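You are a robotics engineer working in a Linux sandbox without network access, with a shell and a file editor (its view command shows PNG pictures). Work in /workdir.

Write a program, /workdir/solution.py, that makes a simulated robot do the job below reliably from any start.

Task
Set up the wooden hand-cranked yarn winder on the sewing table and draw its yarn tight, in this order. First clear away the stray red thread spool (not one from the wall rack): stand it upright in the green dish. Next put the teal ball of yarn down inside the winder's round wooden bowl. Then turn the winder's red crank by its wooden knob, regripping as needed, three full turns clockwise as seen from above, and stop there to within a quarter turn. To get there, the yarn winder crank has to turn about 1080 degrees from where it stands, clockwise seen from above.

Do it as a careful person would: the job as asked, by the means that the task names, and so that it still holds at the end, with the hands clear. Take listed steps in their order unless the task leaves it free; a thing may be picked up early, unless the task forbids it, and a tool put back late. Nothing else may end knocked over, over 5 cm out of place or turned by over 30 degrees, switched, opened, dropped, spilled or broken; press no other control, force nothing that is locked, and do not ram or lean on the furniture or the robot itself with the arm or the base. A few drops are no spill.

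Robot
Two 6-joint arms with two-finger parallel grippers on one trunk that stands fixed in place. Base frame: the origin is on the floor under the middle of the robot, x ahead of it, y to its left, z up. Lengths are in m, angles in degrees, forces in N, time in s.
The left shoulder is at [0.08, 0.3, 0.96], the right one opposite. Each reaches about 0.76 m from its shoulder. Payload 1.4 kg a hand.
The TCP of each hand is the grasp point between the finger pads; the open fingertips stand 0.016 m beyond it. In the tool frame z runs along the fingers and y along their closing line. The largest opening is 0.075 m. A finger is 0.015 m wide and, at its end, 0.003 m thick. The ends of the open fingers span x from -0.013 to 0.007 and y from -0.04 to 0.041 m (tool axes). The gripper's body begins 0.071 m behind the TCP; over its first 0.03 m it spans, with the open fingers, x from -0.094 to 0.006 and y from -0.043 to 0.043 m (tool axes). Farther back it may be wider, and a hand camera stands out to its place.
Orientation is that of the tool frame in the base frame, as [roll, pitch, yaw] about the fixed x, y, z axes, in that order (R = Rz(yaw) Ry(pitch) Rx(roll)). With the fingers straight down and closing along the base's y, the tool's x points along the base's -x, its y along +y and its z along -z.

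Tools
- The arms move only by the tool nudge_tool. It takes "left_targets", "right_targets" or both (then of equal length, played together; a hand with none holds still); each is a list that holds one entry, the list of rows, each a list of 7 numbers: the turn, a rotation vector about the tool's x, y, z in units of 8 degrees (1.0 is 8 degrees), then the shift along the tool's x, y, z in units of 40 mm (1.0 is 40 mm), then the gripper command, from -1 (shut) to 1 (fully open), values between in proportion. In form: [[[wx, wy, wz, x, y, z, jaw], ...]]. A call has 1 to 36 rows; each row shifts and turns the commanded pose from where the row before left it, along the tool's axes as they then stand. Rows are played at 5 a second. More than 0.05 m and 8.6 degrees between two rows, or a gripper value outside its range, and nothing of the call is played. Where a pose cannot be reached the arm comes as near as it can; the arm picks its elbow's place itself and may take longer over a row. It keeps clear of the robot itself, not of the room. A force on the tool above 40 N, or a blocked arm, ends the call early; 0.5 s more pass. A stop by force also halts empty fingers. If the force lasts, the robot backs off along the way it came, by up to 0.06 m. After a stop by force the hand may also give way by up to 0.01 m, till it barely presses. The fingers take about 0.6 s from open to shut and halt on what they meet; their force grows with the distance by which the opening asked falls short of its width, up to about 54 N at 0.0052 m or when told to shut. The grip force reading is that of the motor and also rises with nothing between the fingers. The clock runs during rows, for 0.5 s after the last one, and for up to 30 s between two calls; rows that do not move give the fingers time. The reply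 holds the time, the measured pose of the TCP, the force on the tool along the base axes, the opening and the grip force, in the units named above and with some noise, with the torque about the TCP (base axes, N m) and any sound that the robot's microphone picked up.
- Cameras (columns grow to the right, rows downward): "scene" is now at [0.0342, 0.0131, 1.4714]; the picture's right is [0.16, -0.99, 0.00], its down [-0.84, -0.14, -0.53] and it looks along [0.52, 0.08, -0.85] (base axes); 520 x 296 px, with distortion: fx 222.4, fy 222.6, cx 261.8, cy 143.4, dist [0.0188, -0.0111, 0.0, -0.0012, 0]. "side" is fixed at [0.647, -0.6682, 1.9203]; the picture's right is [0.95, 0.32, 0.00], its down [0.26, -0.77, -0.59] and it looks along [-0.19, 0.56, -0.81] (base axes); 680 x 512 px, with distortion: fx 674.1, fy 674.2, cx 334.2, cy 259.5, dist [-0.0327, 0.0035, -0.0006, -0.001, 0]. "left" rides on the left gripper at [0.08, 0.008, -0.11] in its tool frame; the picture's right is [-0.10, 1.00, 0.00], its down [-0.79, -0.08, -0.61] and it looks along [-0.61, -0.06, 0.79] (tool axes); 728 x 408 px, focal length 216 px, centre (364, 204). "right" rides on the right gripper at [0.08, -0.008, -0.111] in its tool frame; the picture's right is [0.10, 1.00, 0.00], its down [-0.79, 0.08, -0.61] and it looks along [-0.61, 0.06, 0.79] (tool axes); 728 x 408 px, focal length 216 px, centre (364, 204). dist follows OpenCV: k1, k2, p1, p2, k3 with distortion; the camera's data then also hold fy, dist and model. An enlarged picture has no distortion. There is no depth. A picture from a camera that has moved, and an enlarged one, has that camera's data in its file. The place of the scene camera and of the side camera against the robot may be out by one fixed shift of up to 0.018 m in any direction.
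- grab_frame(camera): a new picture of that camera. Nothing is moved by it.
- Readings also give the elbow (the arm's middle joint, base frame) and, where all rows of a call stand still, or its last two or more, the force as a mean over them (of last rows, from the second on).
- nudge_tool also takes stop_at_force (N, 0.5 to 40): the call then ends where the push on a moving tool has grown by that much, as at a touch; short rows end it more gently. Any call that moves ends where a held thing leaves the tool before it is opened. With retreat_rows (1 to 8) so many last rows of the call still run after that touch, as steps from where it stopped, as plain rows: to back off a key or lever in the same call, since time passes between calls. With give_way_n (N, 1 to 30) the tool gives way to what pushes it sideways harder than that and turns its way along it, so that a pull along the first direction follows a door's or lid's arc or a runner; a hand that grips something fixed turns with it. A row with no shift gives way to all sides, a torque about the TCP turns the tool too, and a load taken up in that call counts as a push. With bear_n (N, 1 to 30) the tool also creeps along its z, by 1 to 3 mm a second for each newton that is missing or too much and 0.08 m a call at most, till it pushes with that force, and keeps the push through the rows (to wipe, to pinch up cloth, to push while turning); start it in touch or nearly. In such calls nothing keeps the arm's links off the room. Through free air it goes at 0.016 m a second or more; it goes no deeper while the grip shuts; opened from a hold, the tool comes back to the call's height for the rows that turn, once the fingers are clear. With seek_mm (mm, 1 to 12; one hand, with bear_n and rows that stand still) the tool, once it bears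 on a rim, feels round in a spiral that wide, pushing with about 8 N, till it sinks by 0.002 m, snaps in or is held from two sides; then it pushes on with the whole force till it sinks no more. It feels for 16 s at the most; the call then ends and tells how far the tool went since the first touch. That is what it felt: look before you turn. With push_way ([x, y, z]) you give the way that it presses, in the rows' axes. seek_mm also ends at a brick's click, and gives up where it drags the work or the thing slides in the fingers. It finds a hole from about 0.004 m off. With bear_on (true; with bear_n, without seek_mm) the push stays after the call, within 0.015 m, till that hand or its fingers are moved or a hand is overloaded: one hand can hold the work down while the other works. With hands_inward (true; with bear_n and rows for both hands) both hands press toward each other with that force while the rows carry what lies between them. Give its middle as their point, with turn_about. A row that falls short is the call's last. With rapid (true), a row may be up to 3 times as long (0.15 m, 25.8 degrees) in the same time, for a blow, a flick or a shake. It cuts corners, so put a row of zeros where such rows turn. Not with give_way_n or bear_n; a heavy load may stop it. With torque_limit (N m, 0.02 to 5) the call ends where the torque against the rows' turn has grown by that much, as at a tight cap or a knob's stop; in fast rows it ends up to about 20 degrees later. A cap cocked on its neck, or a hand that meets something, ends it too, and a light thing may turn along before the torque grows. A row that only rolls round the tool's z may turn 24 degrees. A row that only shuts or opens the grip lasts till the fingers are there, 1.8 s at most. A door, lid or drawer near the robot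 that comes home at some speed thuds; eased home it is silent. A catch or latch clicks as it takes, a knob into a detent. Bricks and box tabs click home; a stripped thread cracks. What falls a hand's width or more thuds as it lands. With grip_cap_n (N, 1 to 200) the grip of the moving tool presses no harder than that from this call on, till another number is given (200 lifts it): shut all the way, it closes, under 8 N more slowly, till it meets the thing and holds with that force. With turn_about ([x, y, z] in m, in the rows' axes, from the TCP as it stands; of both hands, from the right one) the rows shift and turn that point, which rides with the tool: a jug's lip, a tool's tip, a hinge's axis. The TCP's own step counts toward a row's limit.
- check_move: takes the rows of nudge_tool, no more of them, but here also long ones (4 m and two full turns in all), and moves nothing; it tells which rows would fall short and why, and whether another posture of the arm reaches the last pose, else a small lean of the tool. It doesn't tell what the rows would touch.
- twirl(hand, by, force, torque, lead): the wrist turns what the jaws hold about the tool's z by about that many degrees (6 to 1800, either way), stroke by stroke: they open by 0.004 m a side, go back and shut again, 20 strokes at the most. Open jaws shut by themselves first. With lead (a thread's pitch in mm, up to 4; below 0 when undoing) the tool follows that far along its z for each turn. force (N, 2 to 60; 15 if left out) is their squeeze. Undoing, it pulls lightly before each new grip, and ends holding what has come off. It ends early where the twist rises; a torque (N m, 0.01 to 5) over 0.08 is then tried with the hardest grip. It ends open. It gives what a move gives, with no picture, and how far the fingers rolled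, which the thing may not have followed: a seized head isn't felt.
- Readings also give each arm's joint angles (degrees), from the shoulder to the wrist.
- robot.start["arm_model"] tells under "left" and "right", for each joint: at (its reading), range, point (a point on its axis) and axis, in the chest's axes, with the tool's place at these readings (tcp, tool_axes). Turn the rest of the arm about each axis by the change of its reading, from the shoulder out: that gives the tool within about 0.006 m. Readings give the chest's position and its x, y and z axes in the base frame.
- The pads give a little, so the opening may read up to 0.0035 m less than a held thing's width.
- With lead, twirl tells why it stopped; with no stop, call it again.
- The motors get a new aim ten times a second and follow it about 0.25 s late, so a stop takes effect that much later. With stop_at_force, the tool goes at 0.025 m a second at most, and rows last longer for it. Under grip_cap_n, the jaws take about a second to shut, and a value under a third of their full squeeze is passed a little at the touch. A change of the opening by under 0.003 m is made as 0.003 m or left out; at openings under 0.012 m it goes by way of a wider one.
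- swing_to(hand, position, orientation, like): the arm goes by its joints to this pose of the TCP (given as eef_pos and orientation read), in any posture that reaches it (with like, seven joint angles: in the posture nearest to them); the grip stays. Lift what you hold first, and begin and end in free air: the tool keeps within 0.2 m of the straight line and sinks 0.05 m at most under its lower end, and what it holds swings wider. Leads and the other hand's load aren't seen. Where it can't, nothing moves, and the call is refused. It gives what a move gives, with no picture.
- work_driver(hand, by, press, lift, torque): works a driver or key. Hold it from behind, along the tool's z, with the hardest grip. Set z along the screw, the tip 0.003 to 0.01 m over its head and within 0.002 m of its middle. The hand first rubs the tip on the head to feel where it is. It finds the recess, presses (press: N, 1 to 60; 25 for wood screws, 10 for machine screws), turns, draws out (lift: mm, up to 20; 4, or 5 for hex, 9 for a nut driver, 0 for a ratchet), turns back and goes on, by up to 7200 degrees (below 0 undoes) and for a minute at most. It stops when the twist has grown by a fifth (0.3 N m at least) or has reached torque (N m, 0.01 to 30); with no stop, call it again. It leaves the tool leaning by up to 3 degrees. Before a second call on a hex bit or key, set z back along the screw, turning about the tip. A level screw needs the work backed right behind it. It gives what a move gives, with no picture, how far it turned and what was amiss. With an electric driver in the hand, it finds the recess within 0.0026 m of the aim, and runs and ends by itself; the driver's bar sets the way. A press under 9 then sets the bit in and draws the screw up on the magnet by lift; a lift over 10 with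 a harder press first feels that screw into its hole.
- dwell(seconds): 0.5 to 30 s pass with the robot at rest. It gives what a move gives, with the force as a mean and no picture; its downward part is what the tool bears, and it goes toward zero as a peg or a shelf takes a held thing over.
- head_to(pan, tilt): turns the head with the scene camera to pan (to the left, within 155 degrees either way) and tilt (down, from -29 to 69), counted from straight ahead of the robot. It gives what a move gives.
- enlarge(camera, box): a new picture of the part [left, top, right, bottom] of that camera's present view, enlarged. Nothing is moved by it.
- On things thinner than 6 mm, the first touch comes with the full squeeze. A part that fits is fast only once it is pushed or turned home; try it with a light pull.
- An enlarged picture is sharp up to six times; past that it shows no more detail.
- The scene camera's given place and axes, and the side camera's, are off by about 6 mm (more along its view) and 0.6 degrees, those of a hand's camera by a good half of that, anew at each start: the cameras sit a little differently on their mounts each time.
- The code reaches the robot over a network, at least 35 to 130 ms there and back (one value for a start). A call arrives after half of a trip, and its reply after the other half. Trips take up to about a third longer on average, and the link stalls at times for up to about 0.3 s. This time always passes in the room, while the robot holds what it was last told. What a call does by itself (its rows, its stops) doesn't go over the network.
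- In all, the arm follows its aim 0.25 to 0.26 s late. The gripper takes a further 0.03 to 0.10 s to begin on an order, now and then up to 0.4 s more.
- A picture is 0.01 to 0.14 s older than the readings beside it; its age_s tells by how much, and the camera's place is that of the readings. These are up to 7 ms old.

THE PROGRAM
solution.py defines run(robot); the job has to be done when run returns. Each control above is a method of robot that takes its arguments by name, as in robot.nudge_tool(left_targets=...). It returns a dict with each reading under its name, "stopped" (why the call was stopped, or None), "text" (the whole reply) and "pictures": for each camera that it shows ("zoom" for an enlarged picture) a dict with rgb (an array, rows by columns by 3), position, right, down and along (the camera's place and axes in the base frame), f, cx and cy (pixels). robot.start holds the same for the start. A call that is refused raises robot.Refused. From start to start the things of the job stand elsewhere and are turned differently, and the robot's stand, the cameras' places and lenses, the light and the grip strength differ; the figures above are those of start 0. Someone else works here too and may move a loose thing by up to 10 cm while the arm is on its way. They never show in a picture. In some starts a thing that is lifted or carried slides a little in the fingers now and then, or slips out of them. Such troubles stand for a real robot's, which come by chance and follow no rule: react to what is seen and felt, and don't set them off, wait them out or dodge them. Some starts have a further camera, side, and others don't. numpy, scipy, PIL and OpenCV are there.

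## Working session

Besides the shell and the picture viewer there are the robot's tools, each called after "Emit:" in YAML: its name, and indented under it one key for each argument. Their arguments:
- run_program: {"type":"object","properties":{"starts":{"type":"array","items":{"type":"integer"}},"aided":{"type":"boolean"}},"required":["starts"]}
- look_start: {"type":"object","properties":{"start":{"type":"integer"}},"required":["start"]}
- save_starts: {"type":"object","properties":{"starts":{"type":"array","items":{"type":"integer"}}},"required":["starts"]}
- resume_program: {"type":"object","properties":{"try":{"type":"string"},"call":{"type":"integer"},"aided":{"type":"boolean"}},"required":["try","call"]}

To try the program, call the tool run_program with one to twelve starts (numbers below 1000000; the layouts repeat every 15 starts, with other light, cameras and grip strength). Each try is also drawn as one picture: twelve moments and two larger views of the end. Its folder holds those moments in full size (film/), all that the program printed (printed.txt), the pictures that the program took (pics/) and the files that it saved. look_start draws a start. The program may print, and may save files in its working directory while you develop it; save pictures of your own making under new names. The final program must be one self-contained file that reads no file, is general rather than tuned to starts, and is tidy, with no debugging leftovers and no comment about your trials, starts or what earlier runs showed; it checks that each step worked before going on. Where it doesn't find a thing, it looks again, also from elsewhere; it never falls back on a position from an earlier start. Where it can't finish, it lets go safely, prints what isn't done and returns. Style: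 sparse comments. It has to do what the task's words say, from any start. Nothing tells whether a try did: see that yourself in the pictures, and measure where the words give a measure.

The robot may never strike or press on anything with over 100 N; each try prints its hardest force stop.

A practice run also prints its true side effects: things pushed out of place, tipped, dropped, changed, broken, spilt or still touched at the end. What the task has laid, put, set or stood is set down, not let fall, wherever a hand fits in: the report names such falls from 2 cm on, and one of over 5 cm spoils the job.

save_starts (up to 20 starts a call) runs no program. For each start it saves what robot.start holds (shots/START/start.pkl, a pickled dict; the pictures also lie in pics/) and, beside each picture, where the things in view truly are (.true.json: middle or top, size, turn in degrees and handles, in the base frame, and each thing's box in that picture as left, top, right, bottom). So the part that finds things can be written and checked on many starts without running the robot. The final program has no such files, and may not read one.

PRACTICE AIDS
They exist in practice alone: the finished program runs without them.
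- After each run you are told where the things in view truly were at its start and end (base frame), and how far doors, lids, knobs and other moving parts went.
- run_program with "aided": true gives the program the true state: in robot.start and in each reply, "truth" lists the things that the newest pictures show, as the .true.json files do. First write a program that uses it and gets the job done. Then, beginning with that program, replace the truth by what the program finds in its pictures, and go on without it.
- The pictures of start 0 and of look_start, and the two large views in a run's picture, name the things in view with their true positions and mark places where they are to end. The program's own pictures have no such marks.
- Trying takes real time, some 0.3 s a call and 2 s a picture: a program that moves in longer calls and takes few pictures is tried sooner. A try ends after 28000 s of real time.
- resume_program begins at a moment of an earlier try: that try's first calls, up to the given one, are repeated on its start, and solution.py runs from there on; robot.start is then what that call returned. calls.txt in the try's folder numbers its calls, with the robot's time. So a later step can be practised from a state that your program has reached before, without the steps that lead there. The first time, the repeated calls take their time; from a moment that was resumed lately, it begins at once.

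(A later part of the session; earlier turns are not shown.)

View /workdir/a.png

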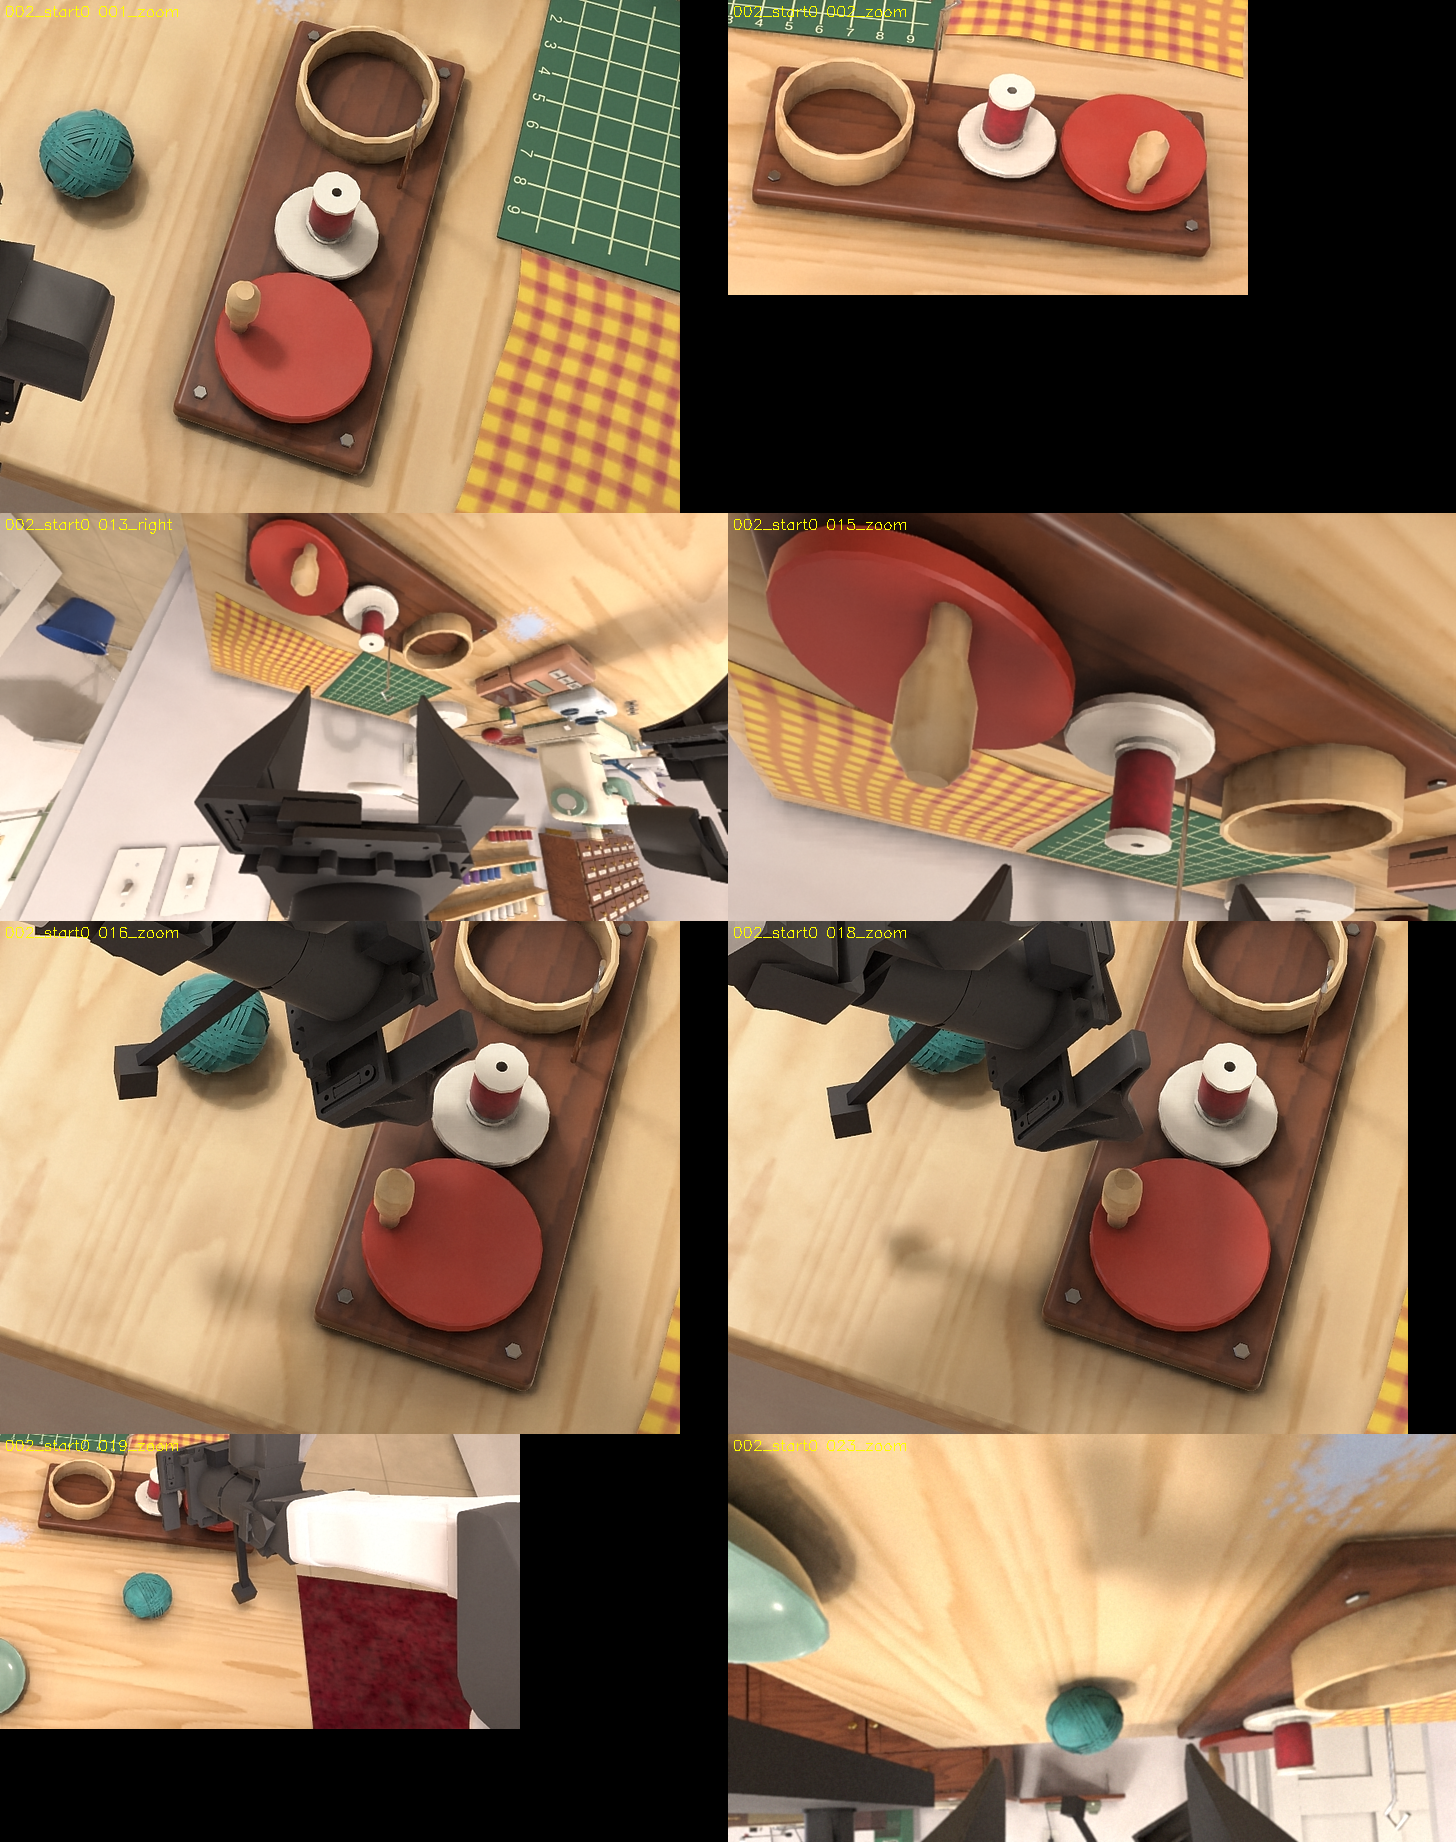

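```bash
cd /workdir; cat > lib0.py <<'E'
import numpy as np, pickle, time
from scipy.spatial.transform import Rotation as Rot
UP=np.array([0,0,1.])
def tool(az,tilt):
    az,tilt=np.radians([az,tilt]); h=np.array([np.cos(az),np.sin(az),0])
    z=h*np.sin(tilt)-UP*np.cos(tilt); y=np.cross(UP,h); return np.c_[np.cross(y,z),y,z]
def pose(r,h): return np.array(r[h+'_eef_pos']),Rot.from_euler('xyz',r[h+'_orientation'],degrees=True).as_matrix()
LOG=[]
class Arm:
    def __init__(s,robot,h):
        s.robot=robot;s.h=h;s.r=robot.start;s.cp,s.cR=pose(s.r,h);s.jaw=s.r[h+'_finger_gap']/0.0375-1
        s.base=np.array([0.06,0.3 if h=='left' else -0.3])
    def az(s,p): return np.degrees(np.arctan2(p[1]-s.base[1],p[0]-s.base[0]))
    @property
    def p(s): return pose(s.r,s.h)[0]
    @property
    def R(s): return pose(s.r,s.h)[1]
    def play(s,poses,**k):
        for i in range(0,len(poses),36):
            rows=[]
            for p,R in poses[i:i+36]:
                rows.append([float(x) for x in [*(np.degrees(Rot.from_matrix(s.cR.T@R).as_rotvec())/8),*(s.cR.T@(p-s.cp)/0.04),s.jaw]]); s.cp,s.cR=p,R
            s.r=s.robot.nudge_tool(**{s.h+'_targets':[rows]},**k)
            if s.r['stopped']:
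                print('STOP',s.r['stopped']); s.cp,s.cR=s.p,s.R; break
        extra=[l for l in s.r['text'].split('\n') if not l.startswith(('left_','right_','chest','head','t:')) and 'allow a turn' not in l]
        print(f"t={s.r['t']} {s.h} p",s.p,'err',np.round((s.p-s.cp)*1000,1),np.round(np.degrees(Rot.from_matrix(s.R@s.cR.T).as_rotvec()),1),'F',s.r[s.h+'_ft_force'],'gap',s.r[s.h+'_finger_gap'],s.r[s.h+'_grip_force'],extra or '')
        return s.r
    def line(s,p,R,step=0.02,**k):
        p0,R0=s.cp,s.cR; rv=Rot.from_matrix(R0.T@R).as_rotvec()
        n=int(max(np.ceil(np.linalg.norm(p-p0)/step),np.ceil(np.degrees(np.linalg.norm(rv))/6),1))
        return s.play([(p0+(p-p0)*i/n,R0@Rot.from_rotvec(rv*i/n).as_matrix()) for i in range(1,n+1)],**k)
    def goto(s,p,R,n=3,step=0.02):
        p=np.array(p,float)
        s.line(p+(s.cp-s.p),R,step)
        for i in range(n):
            e=p-s.p
            if np.linalg.norm(e)<0.0012: break
            s.line(s.cp+0.9*e,R,step)
    def grip(s,jaw,**k):
        s.jaw=jaw; return s.play([(s.cp,s.cR)]*3,**k)
    def pic(s,tag,cam=None,box=None):
        r=s.robot.grab_frame(camera=cam or s.h) if box is None else s.robot.enlarge(camera=cam or s.h,box=[int(b) for b in box])
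        LOG.append(dict(tag=tag,h=s.h,cam=cam or s.h,pic=list(r['pictures'].values())[0],truth=r.get('truth'),read={k:v for k,v in s.r.items() if k not in('pictures','truth')}))
        tr=r.get('truth') or []
        if isinstance(tr,dict): tr=tr['things']
        print('PIC',tag,[(t['name'],t.get('centre'),t.get('tilt',t.get('now'))) for t in tr if t['name'] in('thread spool','leftover yarn','yarn winder crank','button dish')])
        return r
    def zoom_at(s,tag,cam,P,k):
        c=s.robot.start['pictures'][cam]; d=np.array(P)-c['position']; z=d@c['along']; H,W=c['rgb'].shape[:2]
        u,v=c['cx']+c['f']*(d@c['right'])/z,c['cy']+c['f']*(d@c['down'])/z
        l=np.clip(u-W/k/2,0,W-W/k);t=np.clip(v-H/k/2,0,H-H/k)
        return s.pic(tag,cam,[l,t,l+W/k,t+H/k])
def truth(robot):
    tr=robot.start['truth']
    if isinstance(tr,dict): tr=tr['things']
    T={}
    for t in tr:
        if t['name']=='thread spool' and t['centre'][1]>0.35: continue
        T.setdefault(t['name'],t)
    return T
def run(robot):
    try: main(robot)
    finally: pickle.dump(LOG,open('log.pkl','wb'))
E
cat lib0.py > solution.py; cat >> solution.py <<'E'
def main(robot):
    T=truth(robot); L,Rr=Arm(robot,'left'),Arm(robot,'right')
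    sp=np.array(T['thread spool']['centre']);dish=np.array(T['button dish']['centre']);ball=np.array(T['leftover yarn']['centre']);bowl=np.array(T['yarn bowl']['top'])
    piv=np.array(T['yarn winder crank']['pivot']);knob=np.array(T['yarn winder crank']['handles'][0])
    for n,P in dict(sp=sp,dish=dish,ball=ball,bowl=bowl+[0,0,0.02],crank=piv+[0,0,0.02]).items():
        L.zoom_at('side_'+n,'side',P,6);L.zoom_at('scene_'+n,'scene',P,6)
    A=Rr
    A.line(A.cp+[0,0,0.08],A.cR)
    R=tool(A.az(sp),45); g=sp+[0,0,0.006]
    A.goto(g-0.12*R[:,2],R);A.pic('sp12')
    A.goto(g-0.06*R[:,2],R);A.pic('sp6');A.pic('sp6z',box=[182,40,546,244])
    A.goto(g,R,step=0.01);A.pic('sp0');A.pic('sp0z',box=[243,120,485,256]);A.zoom_at('side_g','side',sp,4)
    A.grip(-1,grip_cap_n=20);A.grip(-1);A.pic('spg',box=[243,120,485,256])
    A.goto(g+[0,0,0.08],R,n=0);A.pic('spl');A.zoom_at('side_l','side',A.p,4)
    R=tool(A.az(dish),45); d=np.array([*dish[:2],0.787+0.023+0.006])
    A.goto(d+[0,0,0.11],R,n=1);A.pic('d11')
    A.goto(d+[0,0,0.05],R);A.pic('d5')
    A.goto(d+[0,0,0.015],R);A.pic('d15');A.zoom_at('side_d','side',A.p,4)
    for i in range(6):
        A.line(A.cp-[0,0,0.004],R);A.zoom_at('side_d','side',A.p,4)
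    A.pic('d0')
    A.grip(0.4);A.pic('open')
    A.goto(A.p-0.08*R[:,2],R,n=0);A.pic('back');A.zoom_at('side_d','side',dish,4)
    A.jaw=1
    A.goto([0.42,-0.25,0.96],tool(10,30),n=0)
    A=L
    A.line(A.cp+[0,0,0.08],A.cR)
    R=tool(A.az(ball),45)
    A.goto(ball-0.12*R[:,2],R);A.pic('b12')
    A.goto(ball-0.06*R[:,2],R);A.pic('b6')
    A.goto(ball,R,step=0.01);A.pic('b0');A.zoom_at('side_b','side',ball,4)
    A.grip(-1,grip_cap_n=15);A.grip(-1);A.pic('bg')
    A.goto(ball+[0,0,0.10],R,n=0);A.pic('bl')
    R=tool(A.az(bowl),45); d=bowl+[0,0,0.029]
    A.goto(d+[0,0,0.09],R,n=1);A.pic('w9')
    A.goto(d+[0,0,0.045],R);A.pic('w45');A.zoom_at('side_w','side',bowl,4);A.zoom_at('scene_w','scene',bowl,4)
    A.goto(d+[0,0,0.015],R);A.pic('w15')
    for i in range(6):
        A.line(A.cp-[0,0,0.004],R);A.zoom_at('side_w','side',A.p,4)
    A.grip(1);A.pic('open')
    A.goto(A.p-0.08*R[:,2],R,n=0);A.pic('back')
    A.goto([0.42,0.3,0.96],tool(0,20),n=0)
    A=Rr
    R=tool(A.az(piv),50)
    A.goto(knob-0.1*R[:,2],R);A.pic('k10')
    A.goto(knob-0.05*R[:,2],R);A.pic('k5');A.pic('k5z',box=[182,40,546,244])
    A.goto(knob,R,step=0.01);A.pic('k0');A.pic('k0z',box=[243,100,485,236]);A.zoom_at('side_k','side',knob,4)
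    A.grip(-1,grip_cap_n=10);A.grip(-1);A.pic('kg',box=[243,100,485,236])
    c=A.cp-(knob-piv)*[1,1,0]
    for k in range(12):
        A.play([(c+0.038*np.array([np.cos(a),np.sin(a),0]),R) for a in np.pi-np.radians(k*30+np.array([10,20,30]))])
        A.pic('k_%d'%(k*30+30))
    A.grip(1)
    A.goto(A.p-0.08*R[:,2],R,n=0);A.pic('back')
E
```

```text
(no output)
```

Emit:
run_program:
  starts: [0]
  aided: true

```text
start 0: the program ran to its end; ended at 133 s after 159 calls; force stops 0; side effects: none; picture: runs/003_start0/film.png
truly, at the start (base frame, m): thread spool middle [0.63, -0.06, 0.839], turned 90.0 degrees; button dish middle [0.301, 0.146, 0.795], turned -160.0 degrees; leftover yarn middle [0.452, -0.058, 0.809], turned 160.0 degrees; yarn bowl top [0.63, 0.055, 0.798], turned -90.0 degrees; yarn winder crank middle [0.625, -0.155, 0.82], turned to 90.0 degrees (shut 0.0, open 360.0); label maker word key middle [0.558, 0.3, 0.822], slid to -0.0 (shut 0.0, open 0.002); label maker power key middle [0.558, 0.334, 0.822], slid to -0.0 (shut 0.0, open 0.002); label maker print key middle [0.558, 0.266, 0.822], slid to -0.0 (shut 0.0, open 0.002); label maker middle [0.61, 0.3, 0.8], turned -90.0 degrees; tape cover middle [0.653, 0.3, 0.822], turned to -0.0 degrees (shut 0.0, open 100.0); winder spindle middle [0.612, 0.475, 0.823], turned to 0.0 degrees (shut 0.0, open 360.0); bobbin winder start key middle [0.575, 0.534, 0.822], slid to -0.0 (shut 0.0, open 0.002); bobbin winder middle [0.6, 0.52, 0.806], turned -90.0 degrees; yarn winder platter middle [0.63, -0.065, 0.813], turned to 270.0 degrees (shut 0.0, open 360.0); empty bobbin middle [0.54, 0.63, 0.786], turned 90.0 degrees; thread spool middle [0.737, 0.442, 0.803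], turned -64.0 degrees
truly, at the end (base frame, m): thread spool middle [0.308, 0.143, 0.807], turned 131.0 degrees; button dish middle [0.301, 0.146, 0.795], turned -160.0 degrees; leftover yarn middle [0.633, 0.05, 0.827], turned 179.0 degrees; yarn bowl top [0.63, 0.055, 0.798], turned -90.0 degrees; yarn winder crank middle [0.625, -0.154, 0.82], turned to 103.5 degrees (shut 0.0, open 360.0); yarn winder platter middle [0.63, -0.065, 0.813], turned to 310.5 degrees (shut 0.0, open 360.0); label maker word key middle [0.558, 0.3, 0.822], slid to -0.0 (shut 0.0, open 0.002); label maker print key middle [0.558, 0.266, 0.822], slid to -0.0 (shut 0.0, open 0.002); label maker power key middle [0.558, 0.334, 0.822], slid to -0.0 (shut 0.0, open 0.002); label maker middle [0.61, 0.3, 0.8], turned -90.0 degrees; tape cover middle [0.653, 0.3, 0.822], turned to -0.0 degrees (shut 0.0, open 100.0); winder spindle middle [0.612, 0.475, 0.823], turned to 0.0 degrees (shut 0.0, open 360.0); bobbin winder start key middle [0.575, 0.534, 0.822], slid to -0.0 (shut 0.0, open 0.002); notions drawer middle [0.442, -0.02, 0.633], slid to 0.0 (shut 0.0, open 0.368); bobbin winder middle [0.6, 0.52, 0.806], turned -90.0 degrees; quilt block middle [0.882, -0.144, 0.781], its own corners [[0.764, -0.014, 0.781], [0.751, -0.253, 0.781], [0.992, -0.268, 0.781], [1.005, -0.029, 0.781]], 100% lying open
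truly, parts that move: yarn winder crank turns from 0 (shut) to 360 (open) degrees: 90 at the start, 88.6 to 188.9 on the way, 103.5 at the end; label maker word key slides from 0 (shut) to 2 (open) mm: -0 at the start, -0 to -0 on the way, -0 at the end; label maker power key slides from 0 (shut) to 2 (open) mm: -0 at the start, -0 to -0 on the way, -0 at the end; label maker print key slides from 0 (shut) to 2 (open) mm: -0 at the start, -0 to -0 on the way, -0 at the end; tape cover turns from 0 (shut) to 100 (open) degrees: -0 at the start, -0 to -0 on the way, -0 at the end; winder spindle turns from 0 (shut) to 360 (open) degrees: 0 at the start, 0 to 0 on the way, 0 at the end; bobbin winder start key slides from 0 (shut) to 2 (open) mm: -0 at the start, -0 to -0 on the way, -0 at the end; yarn winder platter turns from 0 (shut) to 360 (open) degrees: 270 at the start, 265.9 to 566.7 on the way, 310.5 at the end
] gap 0.0193 8.6 
PIC k_180 [('thread spool', [0.308, 0.143, 0.807], 0), ('button dish', [0.301, 0.146, 0.795], 0), ('leftover yarn', [0.633, 0.05, 0.827], 0), ('yarn winder crank', [0.631, -0.15, 0.82], 187.3)]
t=122.6 right p [ 0.6564 -0.1126  0.8551] err [-7.9 61.9  3.8] [ 5.4 -0.2  7. ] F [10.9, 12.4, -0.7] gap 0.0193 8.4 
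PIC k_210 [('thread spool', [0.308, 0.143, 0.807], 0), ('button dish', [0.301, 0.146, 0.795], 0), ('leftover yarn', [0.633, 0.05, 0.827], 0), ('yarn winder crank', [0.631, -0.15, 0.82], 188.9)]
t=123.9 right p [ 0.6434 -0.1141  0.8555] err [-7.  74.3  4.2] [ 6.3 -1.4  9.6] F [11.6, 16.4, 0.4] gap 0.02 11.1 
PIC k_240 [('thread spool', [0.308, 0.143, 0.807], 0), ('button dish', [0.301, 0.146, 0.795], 0), ('leftover yarn', [0.633, 0.05, 0.827], 0), ('yarn winder crank', [0.629, -0.15, 0.82], 172.9)]
t=125.8 right p [ 0.6218 -0.1226  0.8546] err [-9.6 70.9  3.3] [ 5.9 -0.7 10. ] F [2.7, 12.1, 0.2] gap 0.0207 12.5 
PIC k_270 [('thread spool', [0.308, 0.143, 0.807], 0), ('button dish', [0.301, 0.146, 0.795], 0), ('leftover yarn', [0.633, 0.05, 0.827], 0), ('yarn winder crank', [0.627, -0.151, 0.82], 144.8)]
t=127.2 right p [ 0.6058 -0.1363  0.8548] err [-6.6 52.1  3.5] [ 4.3 -0.7  7.9] F [5.4, 10.1, -0.6] gap 0.0212 14.1 
PIC k_300 [('thread spool', [0.308, 0.143, 0.807], 0), ('button dish', [0.301, 0.146, 0.795], 0), ('leftover yarn', [0.633, 0.05, 0.827], 0), ('yarn winder crank', [0.625, -0.152, 0.82], 118.8)]
t=128.5 right p [ 0.599  -0.1445  0.8549] err [ 0.5 30.   3.6] [ 3.6 -0.7  4.9] F [5.4, 4.3, -1.0] gap 0.0214 12.3 
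PIC k_330 [('thread spool', [0.308, 0.143, 0.807], 0), ('button dish', [0.301, 0.146, 0.795], 0), ('leftover yarn', [0.633, 0.05, 0.827], 0), ('yarn winder crank', [0.625, -0.154, 0.82], 104.4)]
t=129.9 right p [ 0.5978 -0.1436  0.8552] err [ 4.4 11.9  3.9] [ 2.2 -1.3  1.9] F [10.7, 2.7, -0.6] gap 0.0214 12.3 
PIC k_360 [('thread spool', [0.308, 0.143, 0.807], 0), ('button dish', [0.301, 0.146, 0.795], 0), ('leftover yarn', [0.633, 0.05, 0.827], 0), ('yarn winder crank', [0.625, -0.154, 0.82], 103.5)]
t=131.6 right p [ 0.5938 -0.1514  0.8488] err [ 0.4  4.1 -2.5] [ 0.4 -0.3  0.1] F [4.1, 1.6, -1.8] gap 0.075 0.1 
t=133.0 right p [ 0.5361 -0.1671  0.9025] err [ 2.1  3.5 -0.2] [ 0.1 -0.4 -0.1] F [4.1, 0.5, -0.2] gap 0.075 0.2 
PIC back [('thread spool', [0.308, 0.143, 0.807], 0), ('button dish', [0.301, 0.146, 0.795], 0), ('leftover yarn', [0.633, 0.05, 0.827], 0), ('yarn winder crank', [0.625, -0.154, 0.82], 103.5)]
```

```bash
cd /workdir; ls runs
```

```text
002_start0
003_start0
```

```bash
cd /workdir; sed -e "s/('button dish', \[0.301, 0.146, 0.795\], 0)//; s/'thread spool'/S/; s/'leftover yarn'/Y/; s/'yarn winder crank', \[[^]]*\]/C/" runs/003_start0/printed.txt | cut -c1-200
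```

```text
PIC side_sp [(S, [0.63, -0.06, 0.839], 0), , (Y, [0.452, -0.058, 0.809], 0), (C, 90.0), ('thread spool', [0.737, 0.442, 0.803], 0)]
PIC scene_sp [(S, [0.63, -0.06, 0.839], 0), , (Y, [0.452, -0.058, 0.809], 0), (C, 90.0), ('thread spool', [0.737, 0.442, 0.803], 0)]
PIC side_dish [(S, [0.63, -0.06, 0.839], 0), , (Y, [0.452, -0.058, 0.809], 0), (C, 90.0), ('thread spool', [0.737, 0.442, 0.803], 0)]
PIC scene_dish [(S, [0.63, -0.06, 0.839], 0), , (Y, [0.452, -0.058, 0.809], 0), (C, 90.0), ('thread spool', [0.737, 0.442, 0.803], 0)]
PIC side_ball [(S, [0.63, -0.06, 0.839], 0), , (Y, [0.452, -0.058, 0.809], 0), (C, 90.0), ('thread spool', [0.737, 0.442, 0.803], 0)]
PIC scene_ball [(S, [0.63, -0.06, 0.839], 0), , (Y, [0.452, -0.058, 0.809], 0), (C, 90.0), ('thread spool', [0.737, 0.442, 0.803], 0)]
PIC side_bowl [(S, [0.63, -0.06, 0.839], 0), , (Y, [0.452, -0.058, 0.809], 0), (C, 90.0), ('thread spool', [0.737, 0.442, 0.803], 0)]
PIC scene_bowl [(S, [0.63, -0.06, 0.839], 0), , (Y, [0.452, -0.058, 0.809], 0), (C, 90.0), ('thread spool', [0.737, 0.442, 0.803], 0)]
PIC side_crank [(S, [0.63, -0.06, 0.839], 0), , (Y, [0.452, -0.058, 0.809], 0), (C, 90.0), ('thread spool', [0.737, 0.442, 0.803], 0)]
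PIC scene_crank [(S, [0.63, -0.06, 0.839], 0), , (Y, [0.452, -0.058, 0.809], 0), (C, 90.0), ('thread spool', [0.737, 0.442, 0.803], 0)]
t=3.0 right p [ 0.3964 -0.2976  0.9591] err [-1.4  0.9 -5.1] [-0.   0.9  0.1] F [-0.4, -0.2, -3.0] gap 0.075 0.0 
t=6.3 right p [ 0.5539 -0.0946  0.9417] err [ 0.7 -0.8  6.7] [ 0.3 -0.5 -0.5] F [-0.9, -1.7, 2.0] gap 0.075 0.0 
t=7.1 right p [ 0.5528 -0.0936  0.9324] err [ 1.5 -1.3  8.1] [ 0.3 -0.5 -0.4] F [1.1, 0.7, 2.7] gap 0.075 0.0 
t=8.0 right p [ 0.5517 -0.093   0.9297] err [ 1.3 -1.3  7.7] [ 0.2 -0.6 -0.3] F [0.6, -1.2, 1.9] gap 0.075 0.0 
PIC sp12 [(S, [0.63, -0.06, 0.839], 0), , (Y, [0.452, -0.058, 0.809], 0), (C, 90.0)]
t=9.3 right p [ 0.586  -0.0786  0.8825] err [-3.6 -3.4  2.8] [-0.   0.1 -0.3] F [-8.2, -3.4, -1.2] gap 0.075 0.0 
t=10.2 right p [ 0.5922 -0.0758  0.8877] err [-1.8 -2.5  3.5] [ 0.2 -0.6 -0.3] F [-6.1, -2.2, -0.5] gap 0.075 0.1 
t=11.0 right p [ 0.5923 -0.0758  0.8878] err [-0.5 -1.9  3.9] [ 0.2 -0.6 -0.3] F [-5.9, -3.3, -0.6] gap 0.075 0.1 
t=11.8 right p [ 0.5922 -0.0757  0.8879] err [ 0.6 -1.2  4.3] [ 0.2 -0.6 -0.3] F [-1.4, -0.8, 1.2] gap 0.075 0.1 
PIC sp6 [(S, [0.63, -0.06, 0.839], 0), , (Y, [0.452, -0.058, 0.809], 0), (C, 90.0)]
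PIC sp6z [(S, [0.63, -0.06, 0.839], 0), , (Y, [0.452, -0.058, 0.809], 0), (C, 90.0)]
t=13.9 right p [ 0.6301 -0.0609  0.845 ] err [ 0.7 -2.1  4.3] [ 0.3 -0.4 -0.3] F [-9.6, -2.8, 0.3] gap 0.075 0.0 
PIC sp0 [(S, [0.63, -0.06, 0.839], 0), , (Y, [0.452, -0.058, 0.809], 0), (C, 90.0)]
PIC sp0z [(S, [0.63, -0.06, 0.839], 0), , (Y, [0.452, -0.058, 0.809], 0), (C, 90.0)]
PIC side_g [(S, [0.63, -0.06, 0.839], 0), , (Y, [0.452, -0.058, 0.809], 0), (C, 90.0)]
t=18.7 right p [ 0.6303 -0.061   0.8453] err [ 0.9 -2.2  4.6] [ 0.3 -0.5 -0.2] F [1.8, 0.8, 0.6] gap 0.0306 16.4 
t=20.5 right p [ 0.6304 -0.0611  0.8454] err [ 1.  -2.3  4.7] [ 0.3 -0.5 -0.2] F [3.4, 1.7, 0.1] gap 0.0306 15.9 
PIC spg [(S, [0.632, -0.064, 0.839], 0), , (Y, [0.452, -0.058, 0.809], 0), (C, 90.0)]
t=22.1 right p [ 0.6268 -0.0607  0.9081] err [ -2.2  -3.  -12.2] [-0.4  1.3 -0.1] F [6.5, 2.3, -1.2] gap 0.0306 16.0 
PIC spl [(S, [0.629, -0.065, 0.901], 2), , (Y, [0.452, -0.058, 0.809], 0), (C, 90.0)]
PIC side_l [(S, [0.629, -0.065, 0.901], 2), , (Y, [0.452, -0.058, 0.809], 0), (C, 90.0)]
t=27.0 right p [0.303  0.1474 0.9302] err [-0.2 -1.6 -8. ] [-1.   0.6 -0. ] F [2.6, 3.5, -1.2] gap 0.0306 16.3 
t=27.8 right p [0.3032 0.1483 0.9307] err [ 1.8  0.5 -3.7] [-0.6  0.3 -0.2] F [4.9, 5.9, -0.2] gap 0.0306 15.7 
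PIC d11 [(S, [0.309, 0.142, 0.921], 2), , (Y, [0.452, -0.058, 0.809], 0), (C, 90.0), ('thread spool', [0.737, 0.442, 0.803], 0)]
t=29.4 right p [0.3003 0.1459 0.8745] err [1.1 0.4 4.8] [ 0.1 -0.2 -0.3] F [1.6, 3.6, 0.9] gap 0.0306 16.5 
t=31.3 right p [0.3007 0.1455 0.8656] err [ 0.9 -0.1  3.6] [ 0.3 -0.1 -0.3] F [-0.3, 1.5, 1.4] gap 0.0306 16.4 
PIC d5 [(S, [0.306, 0.139, 0.857], 1), , (Y, [0.452, -0.058, 0.809], 0), (C, 90.0), ('thread spool', [0.737, 0.442, 0.803], 0)]
t=32.6 right p [0.3018 0.1474 0.8307] err [1.7 1.3 3.3] [ 0.4 -0.1 -0.3] F [1.6, 2.2, 1.6] gap 0.0306 16.2 
t=33.8 right p [0.3007 0.1453 0.8279] err [1.3 0.5 0.2] [ 0.2 -0.1 -0.3] F [2.4, 4.1, -0.3] gap 0.0306 16.4 
t=34.6 right p [0.2988 0.1449 0.8274] err [-0.9 -0.5 -3.1] [-0.1  0.  -0.1] F [-1.1, -1.9, -1.4] gap 0.0306 15.7 
t=35.7 right p [0.3003 0.1437 0.8278] err [-1.3 -2.7 -5.9] [-0.6  0.3 -0.2] F [-2.5, -4.6, -1.2] gap 0.0306 16.2 
PIC d15 [(S, [0.305, 0.137, 0.819], 2), , (Y, [0.452, -0.058, 0.809], 0), (C, 90.0), ('thread spool', [0.737, 0.442, 0.803], 0)]
PIC side_d [(S, [0.305, 0.137, 0.819], 2), , (Y, [0.452, -0.058, 0.809], 0), (C, 90.0), ('thread spool', [0.737, 0.442, 0.803], 0)]
t=36.9 right p [0.3006 0.1447 0.8285] err [-1.  -1.7 -1.2] [-0.4  0.2 -0.2] F [0.1, 1.8, 0.7] gap 0.0306 16.1 
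PIC side_d [(S, [0.306, 0.139, 0.82], 1), , (Y, [0.452, -0.058, 0.809], 0), (C, 90.0), ('thread spool', [0.737, 0.442, 0.803], 0)]
t=38.0 right p [0.3015 0.1475 0.8303] err [-0.1  1.1  4.6] [ 0.4 -0.1  0. ] F [-1.0, -1.2, 2.5] gap 0.0306 16.2 
PIC side_d [(S, [0.307, 0.141, 0.821], 1), , (Y, [0.452, -0.058, 0.809], 0), (C, 90.0), ('thread spool', [0.737, 0.442, 0.803], 0)]
t=39.1 right p [0.3018 0.147  0.8264] err [0.2 0.6 4.7] [0.2 0.1 0. ] F [0.7, 2.9, 0.1] gap 0.0306 16.1 
PIC side_d [(S, [0.307, 0.141, 0.817], 1), , (Y, [0.452, -0.058, 0.809], 0), (C, 90.0), ('thread spool', [0.737, 0.442, 0.803], 0)]
t=40.6 right p [0.3014 0.1465 0.8211] err [-0.2  0.1  3.4] [ 0.1 -0.1  0. ] F [-0.4, 0.1, 1.1] gap 0.0306 16.6 
PIC side_d [(S, [0.307, 0.14, 0.812], 1), , (Y, [0.452, -0.058, 0.809], 0), (C, 90.0), ('thread spool', [0.737, 0.442, 0.803], 0)]
t=41.5 right p [0.3015 0.1471 0.817 ] err [-0.1  0.7  3.3] [0.2 0.1 0. ] F [-0.8, -0.3, -0.7] gap 0.0306 16.1 
PIC side_d [(S, [0.307, 0.141, 0.808], 1), , (Y, [0.452, -0.058, 0.809], 0), (C, 90.0), ('thread spool', [0.737, 0.442, 0.803], 0)]
t=42.5 right p [0.3024 0.1492 0.816 ] err [0.8 2.8 6.3] [ 0.6 -0.3  0.1] F [-0.1, 0.9, 1.6] gap 0.0306 16.0 
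PIC side_d [(S, [0.308, 0.143, 0.807], 1), , (Y, [0.452, -0.058, 0.809], 0), (C, 90.0), ('thread spool', [0.737, 0.442, 0.803], 0)]
PIC d0 [(S, [0.308, 0.143, 0.807], 1), , (Y, [0.452, -0.058, 0.809], 0), (C, 90.0), ('thread spool', [0.737, 0.442, 0.803], 0)]
t=44.2 right p [0.3025 0.1492 0.816 ] err [0.9 2.8 6.3] [ 0.6 -0.3  0.1] F [-0.7, 0.3, 1.2] gap 0.0527 0.0 
PIC open [(S, [0.308, 0.143, 0.807], 0), , (Y, [0.452, -0.058, 0.809], 0), (C, 90.0), ('thread spool', [0.737, 0.442, 0.803], 0)]
t=45.9 right p [0.2748 0.0992 0.864 ] err [ 0.1  2.5 -2.3] [0.1 0.  0.2] F [2.9, 6.1, -1.3] gap 0.0527 0.1 
PIC back [(S, [0.308, 0.143, 0.807], 0), , (Y, [0.452, -0.058, 0.809], 0), (C, 90.0), ('thread spool', [0.737, 0.442, 0.803], 0)]
PIC side_d [(S, [0.308, 0.143, 0.807], 0), , (Y, [0.452, -0.058, 0.809], 0), (C, 90.0), ('thread spool', [0.737, 0.442, 0.803], 0)]
t=50.8 right p [ 0.4179 -0.2521  0.9633] err [-2.   0.4  1. ] [0.  0.  0.2] F [-4.2, 1.7, -1.7] gap 0.0747 0.1 
t=52.3 left p [0.3951 0.3013 0.9583] err [-1.3  0.1 -7.3] [-0.   1.1  0. ] F [-0.3, -0.1, -2.8] gap 0.075 0.0 
t=56.1 left p [ 3.911e-01 -7.000e-04  9.054e-01] err [0.5 0.2 4.2] [-0.7 -0.2  0. ] F [2.9, -1.7, 1.2] gap 0.075 0.1 
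t=56.9 left p [3.902e-01 1.000e-04 8.951e-01] err [1.1 1.  4.3] [-0.6 -0.1  0.1] F [1.1, -1.0, 2.7] gap 0.075 0.1 
t=57.8 left p [ 3.897e-01 -8.000e-04  8.945e-01] err [1.4 0.9 4.9] [-0.6 -0.3  0. ] F [-0.3, 1.1, 2.7] gap 0.075 0.1 
PIC b12 [(S, [0.308, 0.143, 0.807], 0), , (Y, [0.452, -0.058, 0.809], 0), (C, 90.0)]
t=59.3 left p [ 0.4167 -0.0266  0.8478] err [-2.6  3.7  1.2] [-0.   0.3 -0. ] F [-6.2, 5.9, 0.8] gap 0.075 0.0 
t=60.1 left p [ 0.4224 -0.0323  0.8538] err [-0.4  0.5  4. ] [-0.6 -0.3 -0. ] F [-2.0, 3.1, 0.1] gap 0.075 0.1 
t=61.0 left p [ 0.4223 -0.0322  0.8537] err [ 1. -2.  6.] [-0.6 -0.4 -0. ] F [1.2, -0.7, -0.2] gap 0.075 0.0 
t=61.8 left p [ 0.4201 -0.0297  0.8503] err [ 0.3 -2.   4.7] [-0.4 -0.1 -0. ] F [0.8, -0.6, 2.5] gap 0.075 0.0 
PIC b6 [(S, [0.308, 0.143, 0.807], 0), , (Y, [0.452, -0.058, 0.809], 0), (C, 90.0)]
t=63.8 left p [ 0.4479 -0.0549  0.8063] err [-3.8  1.1  2. ] [ 0.   0.2 -0. ] F [-5.4, 5.5, 2.4] gap 0.075 0.1 
t=64.6 left p [ 0.4535 -0.06    0.8107] err [-1.9 -1.2  3.9] [-0.5 -0.3 -0. ] F [-5.3, 6.1, 1.8] gap 0.075 0.0 
t=65.4 left p [ 0.4539 -0.0596  0.8108] err [-0.2 -2.6  5.6] [-0.5 -0.3  0.1] F [0.2, -0.5, 2.8] gap 0.075 0.1 
t=66.2 left p [ 0.4529 -0.0586  0.8093] err [ 0.5 -3.1  5.7] [-0.5 -0.3  0.1] F [1.3, -0.2, 2.0] gap 0.075 0.1 
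PIC b0 [(S, [0.308, 0.143, 0.807], 0), , (Y, [0.452, -0.058, 0.809], 0), (C, 90.0)]
PIC side_b [(S, [0.308, 0.143, 0.807], 0), , (Y, [0.452, -0.058, 0.809], 0), (C, 90.0)]
t=68.5 left p [ 0.4526 -0.0592  0.8097] err [ 0.2 -3.7  6.1] [-0.5 -0.5  0. ] F [1.5, -1.3, -0.3] gap 0.0552 6.2 
t=69.8 left p [ 0.4535 -0.0584  0.8094] err [ 1.1 -2.9  5.8] [-0.5 -0.4  0.1] F [-0.9, 0.3, 0.7] gap 0.049 7.2 
PIC bg [(S, [0.308, 0.143, 0.807], 0), , (Y, [0.451, -0.06, 0.809], 0), (C, 90.0)]
t=71.5 left p [ 0.4464 -0.0517  0.888 ] err [ -4.5   3.4 -15.2] [1.2 1.4 0.1] F [0.0, 0.0, -3.7] gap 0.0467 10.8 
PIC bl [(S, [0.308, 0.143, 0.807], 0), , (Y, [0.443, -0.053, 0.886], 3), (C, 90.0)]
t=74.6 left p [0.633  0.0524 0.9337] err [-1.5  0.8  1.5] [ 0.2  0.4 -0.3] F [-14.7, 5.9, -3.4] gap 0.0467 11.2 
t=75.4 left p [0.6316 0.0528 0.9136] err [-0.2 -1.1 -3.6] [ 0.4  1.  -0.3] F [11.5, -5.2, 1.8] gap 0.0467 10.8 
PIC w9 [(S, [0.308, 0.143, 0.807], 0), , (Y, [0.629, 0.05, 0.911], 2), (C, 90.0)]
t=76.8 left p [0.6264 0.0553 0.8663] err [-3.8 -0.8 -9.3] [ 0.6  1.4 -0.3] F [-1.4, -0.7, -0.9] gap 0.0467 11.1 
t=77.6 left p [0.6292 0.0543 0.8751] err [-4.2 -1.5 -5.6] [ 0.4  1.  -0.3] F [-6.8, 2.5, -2.0] gap 0.0467 10.9 
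t=78.4 left p [0.6295 0.0549 0.875 ] err [-4.6 -1.6 -2.9] [ 0.4  1.  -0.2] F [-4.3, 0.5, -1.4] gap 0.0467 10.8 
t=79.3 left p [0.6303 0.0552 0.8756] err [-4.3 -1.3  0.4] [ 0.4  0.8 -0.2] F [2.6, -0.9, 1.6] gap 0.0467 10.4 
PIC w45 [(S, [0.308, 0.143, 0.807], 0), , (Y, [0.628, 0.052, 0.874], 2), (C, 90.0)]
PIC side_w [(S, [0.308, 0.143, 0.807], 0), , (Y, [0.628, 0.052, 0.874], 2), (C, 90.0)]
PIC scene_w [(S, [0.308, 0.143, 0.807], 0), , (Y, [0.628, 0.052, 0.874], 2), (C, 90.0)]
t=80.7 left p [0.6322 0.0546 0.848 ] err [-2.1 -1.7  6.4] [ 0.1  0.3 -0.2] F [-0.3, -0.3, 1.2] gap 0.0467 10.6 
t=81.5 left p [0.63   0.0554 0.8409] err [-2.3 -1.3  4.7] [ 0.2  0.5 -0.2] F [-0.1, -0.2, 1.7] gap 0.0467 11.1 
PIC w15 [(S, [0.308, 0.143, 0.807], 0), , (Y, [0.628, 0.052, 0.84], 1), (C, 90.0)]
t=82.5 left p [0.6312 0.0549 0.8386] err [-1.1 -1.8  6.4] [ 0.1  0.2 -0.2] F [-3.4, 0.9, 2.2] gap 0.0467 10.8 
PIC side_w [(S, [0.308, 0.143, 0.807], 0), , (Y, [0.629, 0.052, 0.838], 1), (C, 90.0)]
t=83.5 left p [0.6314 0.0547 0.8352] err [-0.9 -2.   7. ] [ 0.1  0.2 -0.2] F [0.1, 0.1, 0.7] gap 0.0467 11.0 
PIC side_w [(S, [0.308, 0.143, 0.807], 0), , (Y, [0.629, 0.052, 0.834], 1), (C, 90.0)]
t=84.4 left p [0.6311 0.0549 0.8308] err [-1.2 -1.8  6.6] [ 0.1  0.2 -0.2] F [-0.1, -0.1, 1.9] gap 0.0467 10.7 
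PIC side_w [(S, [0.308, 0.143, 0.807], 0), , (Y, [0.629, 0.052, 0.83], 1), (C, 90.0)]
t=85.4 left p [0.632  0.0548 0.8278] err [-0.3 -1.9  7.6] [ 0.   0.1 -0.2] F [4.0, -2.7, 0.8] gap 0.0467 11.0 
PIC side_w [(S, [0.308, 0.143, 0.807], 0), , (Y, [0.63, 0.052, 0.827], 1), (C, 90.0)]
t=86.4 left p [0.6336 0.0539 0.8273] err [ 1.3 -2.8 11.1] [-0.2 -0.4 -0.2] F [-0.1, -1.0, 1.7] gap 0.0467 10.4 
PIC side_w [(S, [0.308, 0.143, 0.807], 0), , (Y, [0.631, 0.051, 0.827], 0), (C, 90.0)]
t=87.3 left p [0.635  0.0535 0.8272] err [ 2.7 -3.2 15. ] [-0.4 -0.9 -0.2] F [1.0, -1.4, 3.3] gap 0.0467 11.2 
PIC side_w [(S, [0.308, 0.143, 0.807], 0), , (Y, [0.633, 0.05, 0.827], 0), (C, 90.0)]
t=88.9 left p [0.6361 0.0557 0.8273] err [ 3.8 -1.  15.1] [-0.2 -1.  -0. ] F [0.3, -0.3, 5.9] gap 0.0725 0.1 
PIC open [(S, [0.308, 0.143, 0.807], 0), , (Y, [0.633, 0.05, 0.827], 0), (C, 90.0)]
t=90.8 left p [0.5815 0.0768 0.8617] err [ 1.2 -2.2 -7.1] [ 0.2  0.3 -0.1] F [-1.2, 0.8, -1.6] gap 0.0747 0.0 
PIC back [(S, [0.308, 0.143, 0.807], 0), , (Y, [0.633, 0.05, 0.827], 0), (C, 90.0)]
t=94.7 left p [0.4184 0.2998 0.9629] err [-0.4 -2.4 -4.2] [-0.1  0.7 -0. ] F [-5.3, 0.5, -3.5] gap 0.0747 0.0 
t=96.7 right p [ 0.5199 -0.1762  0.9245] err [ 0.1 -1.9  6.2] [-0.  -0.3 -0. ] F [-0.6, -0.1, 0.9] gap 0.0747 0.0 
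t=97.5 right p [ 0.5189 -0.1738  0.9205] err [ 1.  -1.6  6.9] [-0.1 -0.5  0.1] F [1.2, -0.3, 1.7] gap 0.0747 0.1 
t=98.4 right p [ 0.5173 -0.1743  0.9182] err [ 0.4 -2.   5.7] [-0.1 -0.4  0.1] F [3.8, 0.0, 1.9] gap 0.0747 0.1 
t=99.2 right p [ 0.5172 -0.1743  0.9179] err [-0.1 -2.4  4.4] [-0.1 -0.3  0.1] F [1.3, -0.2, 1.6] gap 0.0747 0.1 
PIC k10 [(S, [0.308, 0.143, 0.807], 0), , (Y, [0.633, 0.05, 0.827], 0), (C, 90.0), ('thread spool', [0.737, 0.442, 0.803], 0)]
t=100.6 right p [ 0.5518 -0.1637  0.8844] err [-3.1 -1.6  1.7] [-0.3  0.2  0. ] F [-5.0, -1.9, 1.7] gap 0.0747 0.1 
t=101.4 right p [ 0.5571 -0.1625  0.8886] err [-0.6  0.2  3.4] [-0.1 -0.4  0.1] F [-5.0, -1.4, -0.4] gap 0.0747 0.1 
t=102.2 right p [ 0.5572 -0.1629  0.8887] err [1.5 1.6 4.8] [-0.1 -0.4  0.1] F [-0.1, -0.4, 1.2] gap 0.0747 0.0 
t=103.0 right p [ 0.5554 -0.1648  0.8858] err [1.8 1.1 3.3] [-0.2 -0.1 -0.1] F [3.2, 0.1, 1.3] gap 0.0747 0.1 
PIC k5 [(S, [0.308, 0.143, 0.807], 0), , (Y, [0.633, 0.05, 0.827], 0), (C, 90.0)]
PIC k5z [(S, [0.308, 0.143, 0.807], 0), , (Y, [0.633, 0.05, 0.827], 0), (C, 90.0)]
t=104.9 right p [ 0.5885 -0.1557  0.8554] err [-1.7  0.4  3.7] [-0.2 -0.  -0.1] F [-4.8, -1.8, 1.1] gap 0.0747 0.0 
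t=105.8 right p [ 0.5917 -0.1546  0.8547] err [-1.7  0.9  3.4] [-0.1 -0.2 -0. ] F [-4.1, -1.3, 0.2] gap 0.0747 0.0 
PIC k0 [(S, [0.308, 0.143, 0.807], 0), , (Y, [0.633, 0.05, 0.827], 0), (C, 90.0)]
PIC k0z [(S, [0.308, 0.143, 0.807], 0), , (Y, [0.633, 0.05, 0.827], 0), (C, 90.0)]
PIC side_k [(S, [0.308, 0.143, 0.807], 0), , (Y, [0.633, 0.05, 0.827], 0), (C, 90.0)]
t=111.3 right p [ 0.5912 -0.1536  0.8541] err [-2.2  1.9  2.8] [ 0.1 -0.1  0.1] F [-3.9, -0.9, 0.2] gap 0.0221 11.0 
t=112.5 right p [ 0.5913 -0.1536  0.8541] err [-2.1  1.9  2.8] [ 0.1 -0.1  0.1] F [-4.6, -1.5, 0.1] gap 0.0221 10.9 
PIC kg [(S, [0.308, 0.143, 0.807], 0), , (Y, [0.633, 0.05, 0.827], 0), (C, 88.6)]
t=113.9 right p [ 0.5911 -0.1487  0.8536] err [ -7.4 -12.2   2.3] [-0.8  1.9 -1.6] F [-10.0, -4.9, 3.5] gap 0.0221 10.9 
PIC k_30 [(S, [0.308, 0.143, 0.807], 0), , (Y, [0.633, 0.05, 0.827], 0), (C, 90.8)]
t=115.2 right p [ 0.6028 -0.1283  0.8531] err [-9.6 -5.8  1.8] [-0.7  2.3 -0.8] F [-9.5, -2.8, 3.5] gap 0.0214 7.4 
PIC k_60 [(S, [0.308, 0.143, 0.807], 0), , (Y, [0.633, 0.05, 0.827], 0), (C, 121.5)]
t=117.1 right p [ 0.6228 -0.1161  0.8538] err [-8.6  1.4  2.5] [0.5 1.2 0.2] F [-7.8, -2.3, 1.9] gap 0.0207 9.1 
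PIC k_90 [(S, [0.308, 0.143, 0.807], 0), , (Y, [0.633, 0.05, 0.827], 0), (C, 151.2)]
t=118.5 right p [ 0.6401 -0.1117  0.8536] err [-10.3  10.8   2.3] [0.6 1.2 0.8] F [-13.5, -3.0, 1.8] gap 0.02 6.0 
PIC k_120 [(S, [0.308, 0.143, 0.807], 0), , (Y, [0.633, 0.05, 0.827], 0), (C, 172.2)]
t=119.8 right p [ 0.652  -0.1119  0.8532] err [-12.3  24.6   1.9] [2.  1.4 2.4] F [-15.4, -0.4, 0.9] gap 0.0196 8.9 
PIC k_150 [(S, [0.308, 0.143, 0.807], 0), , (Y, [0.633, 0.05, 0.827], 0), (C, 185.8)]
t=121.2 right p [ 0.6541 -0.1124  0.8536] err [-15.3  43.1   2.3] [3.4 1.7 4.8] F [-5.2, 7.2, -0.6] gap 0.0193 8.6 
PIC k_180 [(S, [0.308, 0.143, 0.807], 0), , (Y, [0.633, 0.05, 0.827], 0), (C, 187.3)]
t=122.6 right p [ 0.6564 -0.1126  0.8551] err [-7.9 61.9  3.8] [ 5.4 -0.2  7. ] F [10.9, 12.4, -0.7] gap 0.0193 8.4 
PIC k_210 [(S, [0.308, 0.143, 0.807], 0), , (Y, [0.633, 0.05, 0.827], 0), (C, 188.9)]
t=123.9 right p [ 0.6434 -0.1141  0.8555] err [-7.  74.3  4.2] [ 6.3 -1.4  9.6] F [11.6, 16.4, 0.4] gap 0.02 11.1 
PIC k_240 [(S, [0.308, 0.143, 0.807], 0), , (Y, [0.633, 0.05, 0.827], 0), (C, 172.9)]
t=125.8 right p [ 0.6218 -0.1226  0.8546] err [-9.6 70.9  3.3] [ 5.9 -0.7 10. ] F [2.7, 12.1, 0.2] gap 0.0207 12.5 
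PIC k_270 [(S, [0.308, 0.143, 0.807], 0), , (Y, [0.633, 0.05, 0.827], 0), (C, 144.8)]
t=127.2 right p [ 0.6058 -0.1363  0.8548] err [-6.6 52.1  3.5] [ 4.3 -0.7  7.9] F [5.4, 10.1, -0.6] gap 0.0212 14.1 
PIC k_300 [(S, [0.308, 0.143, 0.807], 0), , (Y, [0.633, 0.05, 0.827], 0), (C, 118.8)]
t=128.5 right p [ 0.599  -0.1445  0.8549] err [ 0.5 30.   3.6] [ 3.6 -0.7  4.9] F [5.4, 4.3, -1.0] gap 0.0214 12.3 
PIC k_330 [(S, [0.308, 0.143, 0.807], 0), , (Y, [0.633, 0.05, 0.827], 0), (C, 104.4)]
t=129.9 right p [ 0.5978 -0.1436  0.8552] err [ 4.4 11.9  3.9] [ 2.2 -1.3  1.9] F [10.7, 2.7, -0.6] gap 0.0214 12.3 
PIC k_360 [(S, [0.308, 0.143, 0.807], 0), , (Y, [0.633, 0.05, 0.827], 0), (C, 103.5)]
t=131.6 right p [ 0.5938 -0.1514  0.8488] err [ 0.4  4.1 -2.5] [ 0.4 -0.3  0.1] F [4.1, 1.6, -1.8] gap 0.075 0.1 
t=133.0 right p [ 0.5361 -0.1671  0.9025] err [ 2.1  3.5 -0.2] [ 0.1 -0.4 -0.1] F [4.1, 0.5, -0.2] gap 0.075 0.2 
PIC back [(S, [0.308, 0.143, 0.807], 0), , (Y, [0.633, 0.05, 0.827], 0), (C, 103.5)]
```

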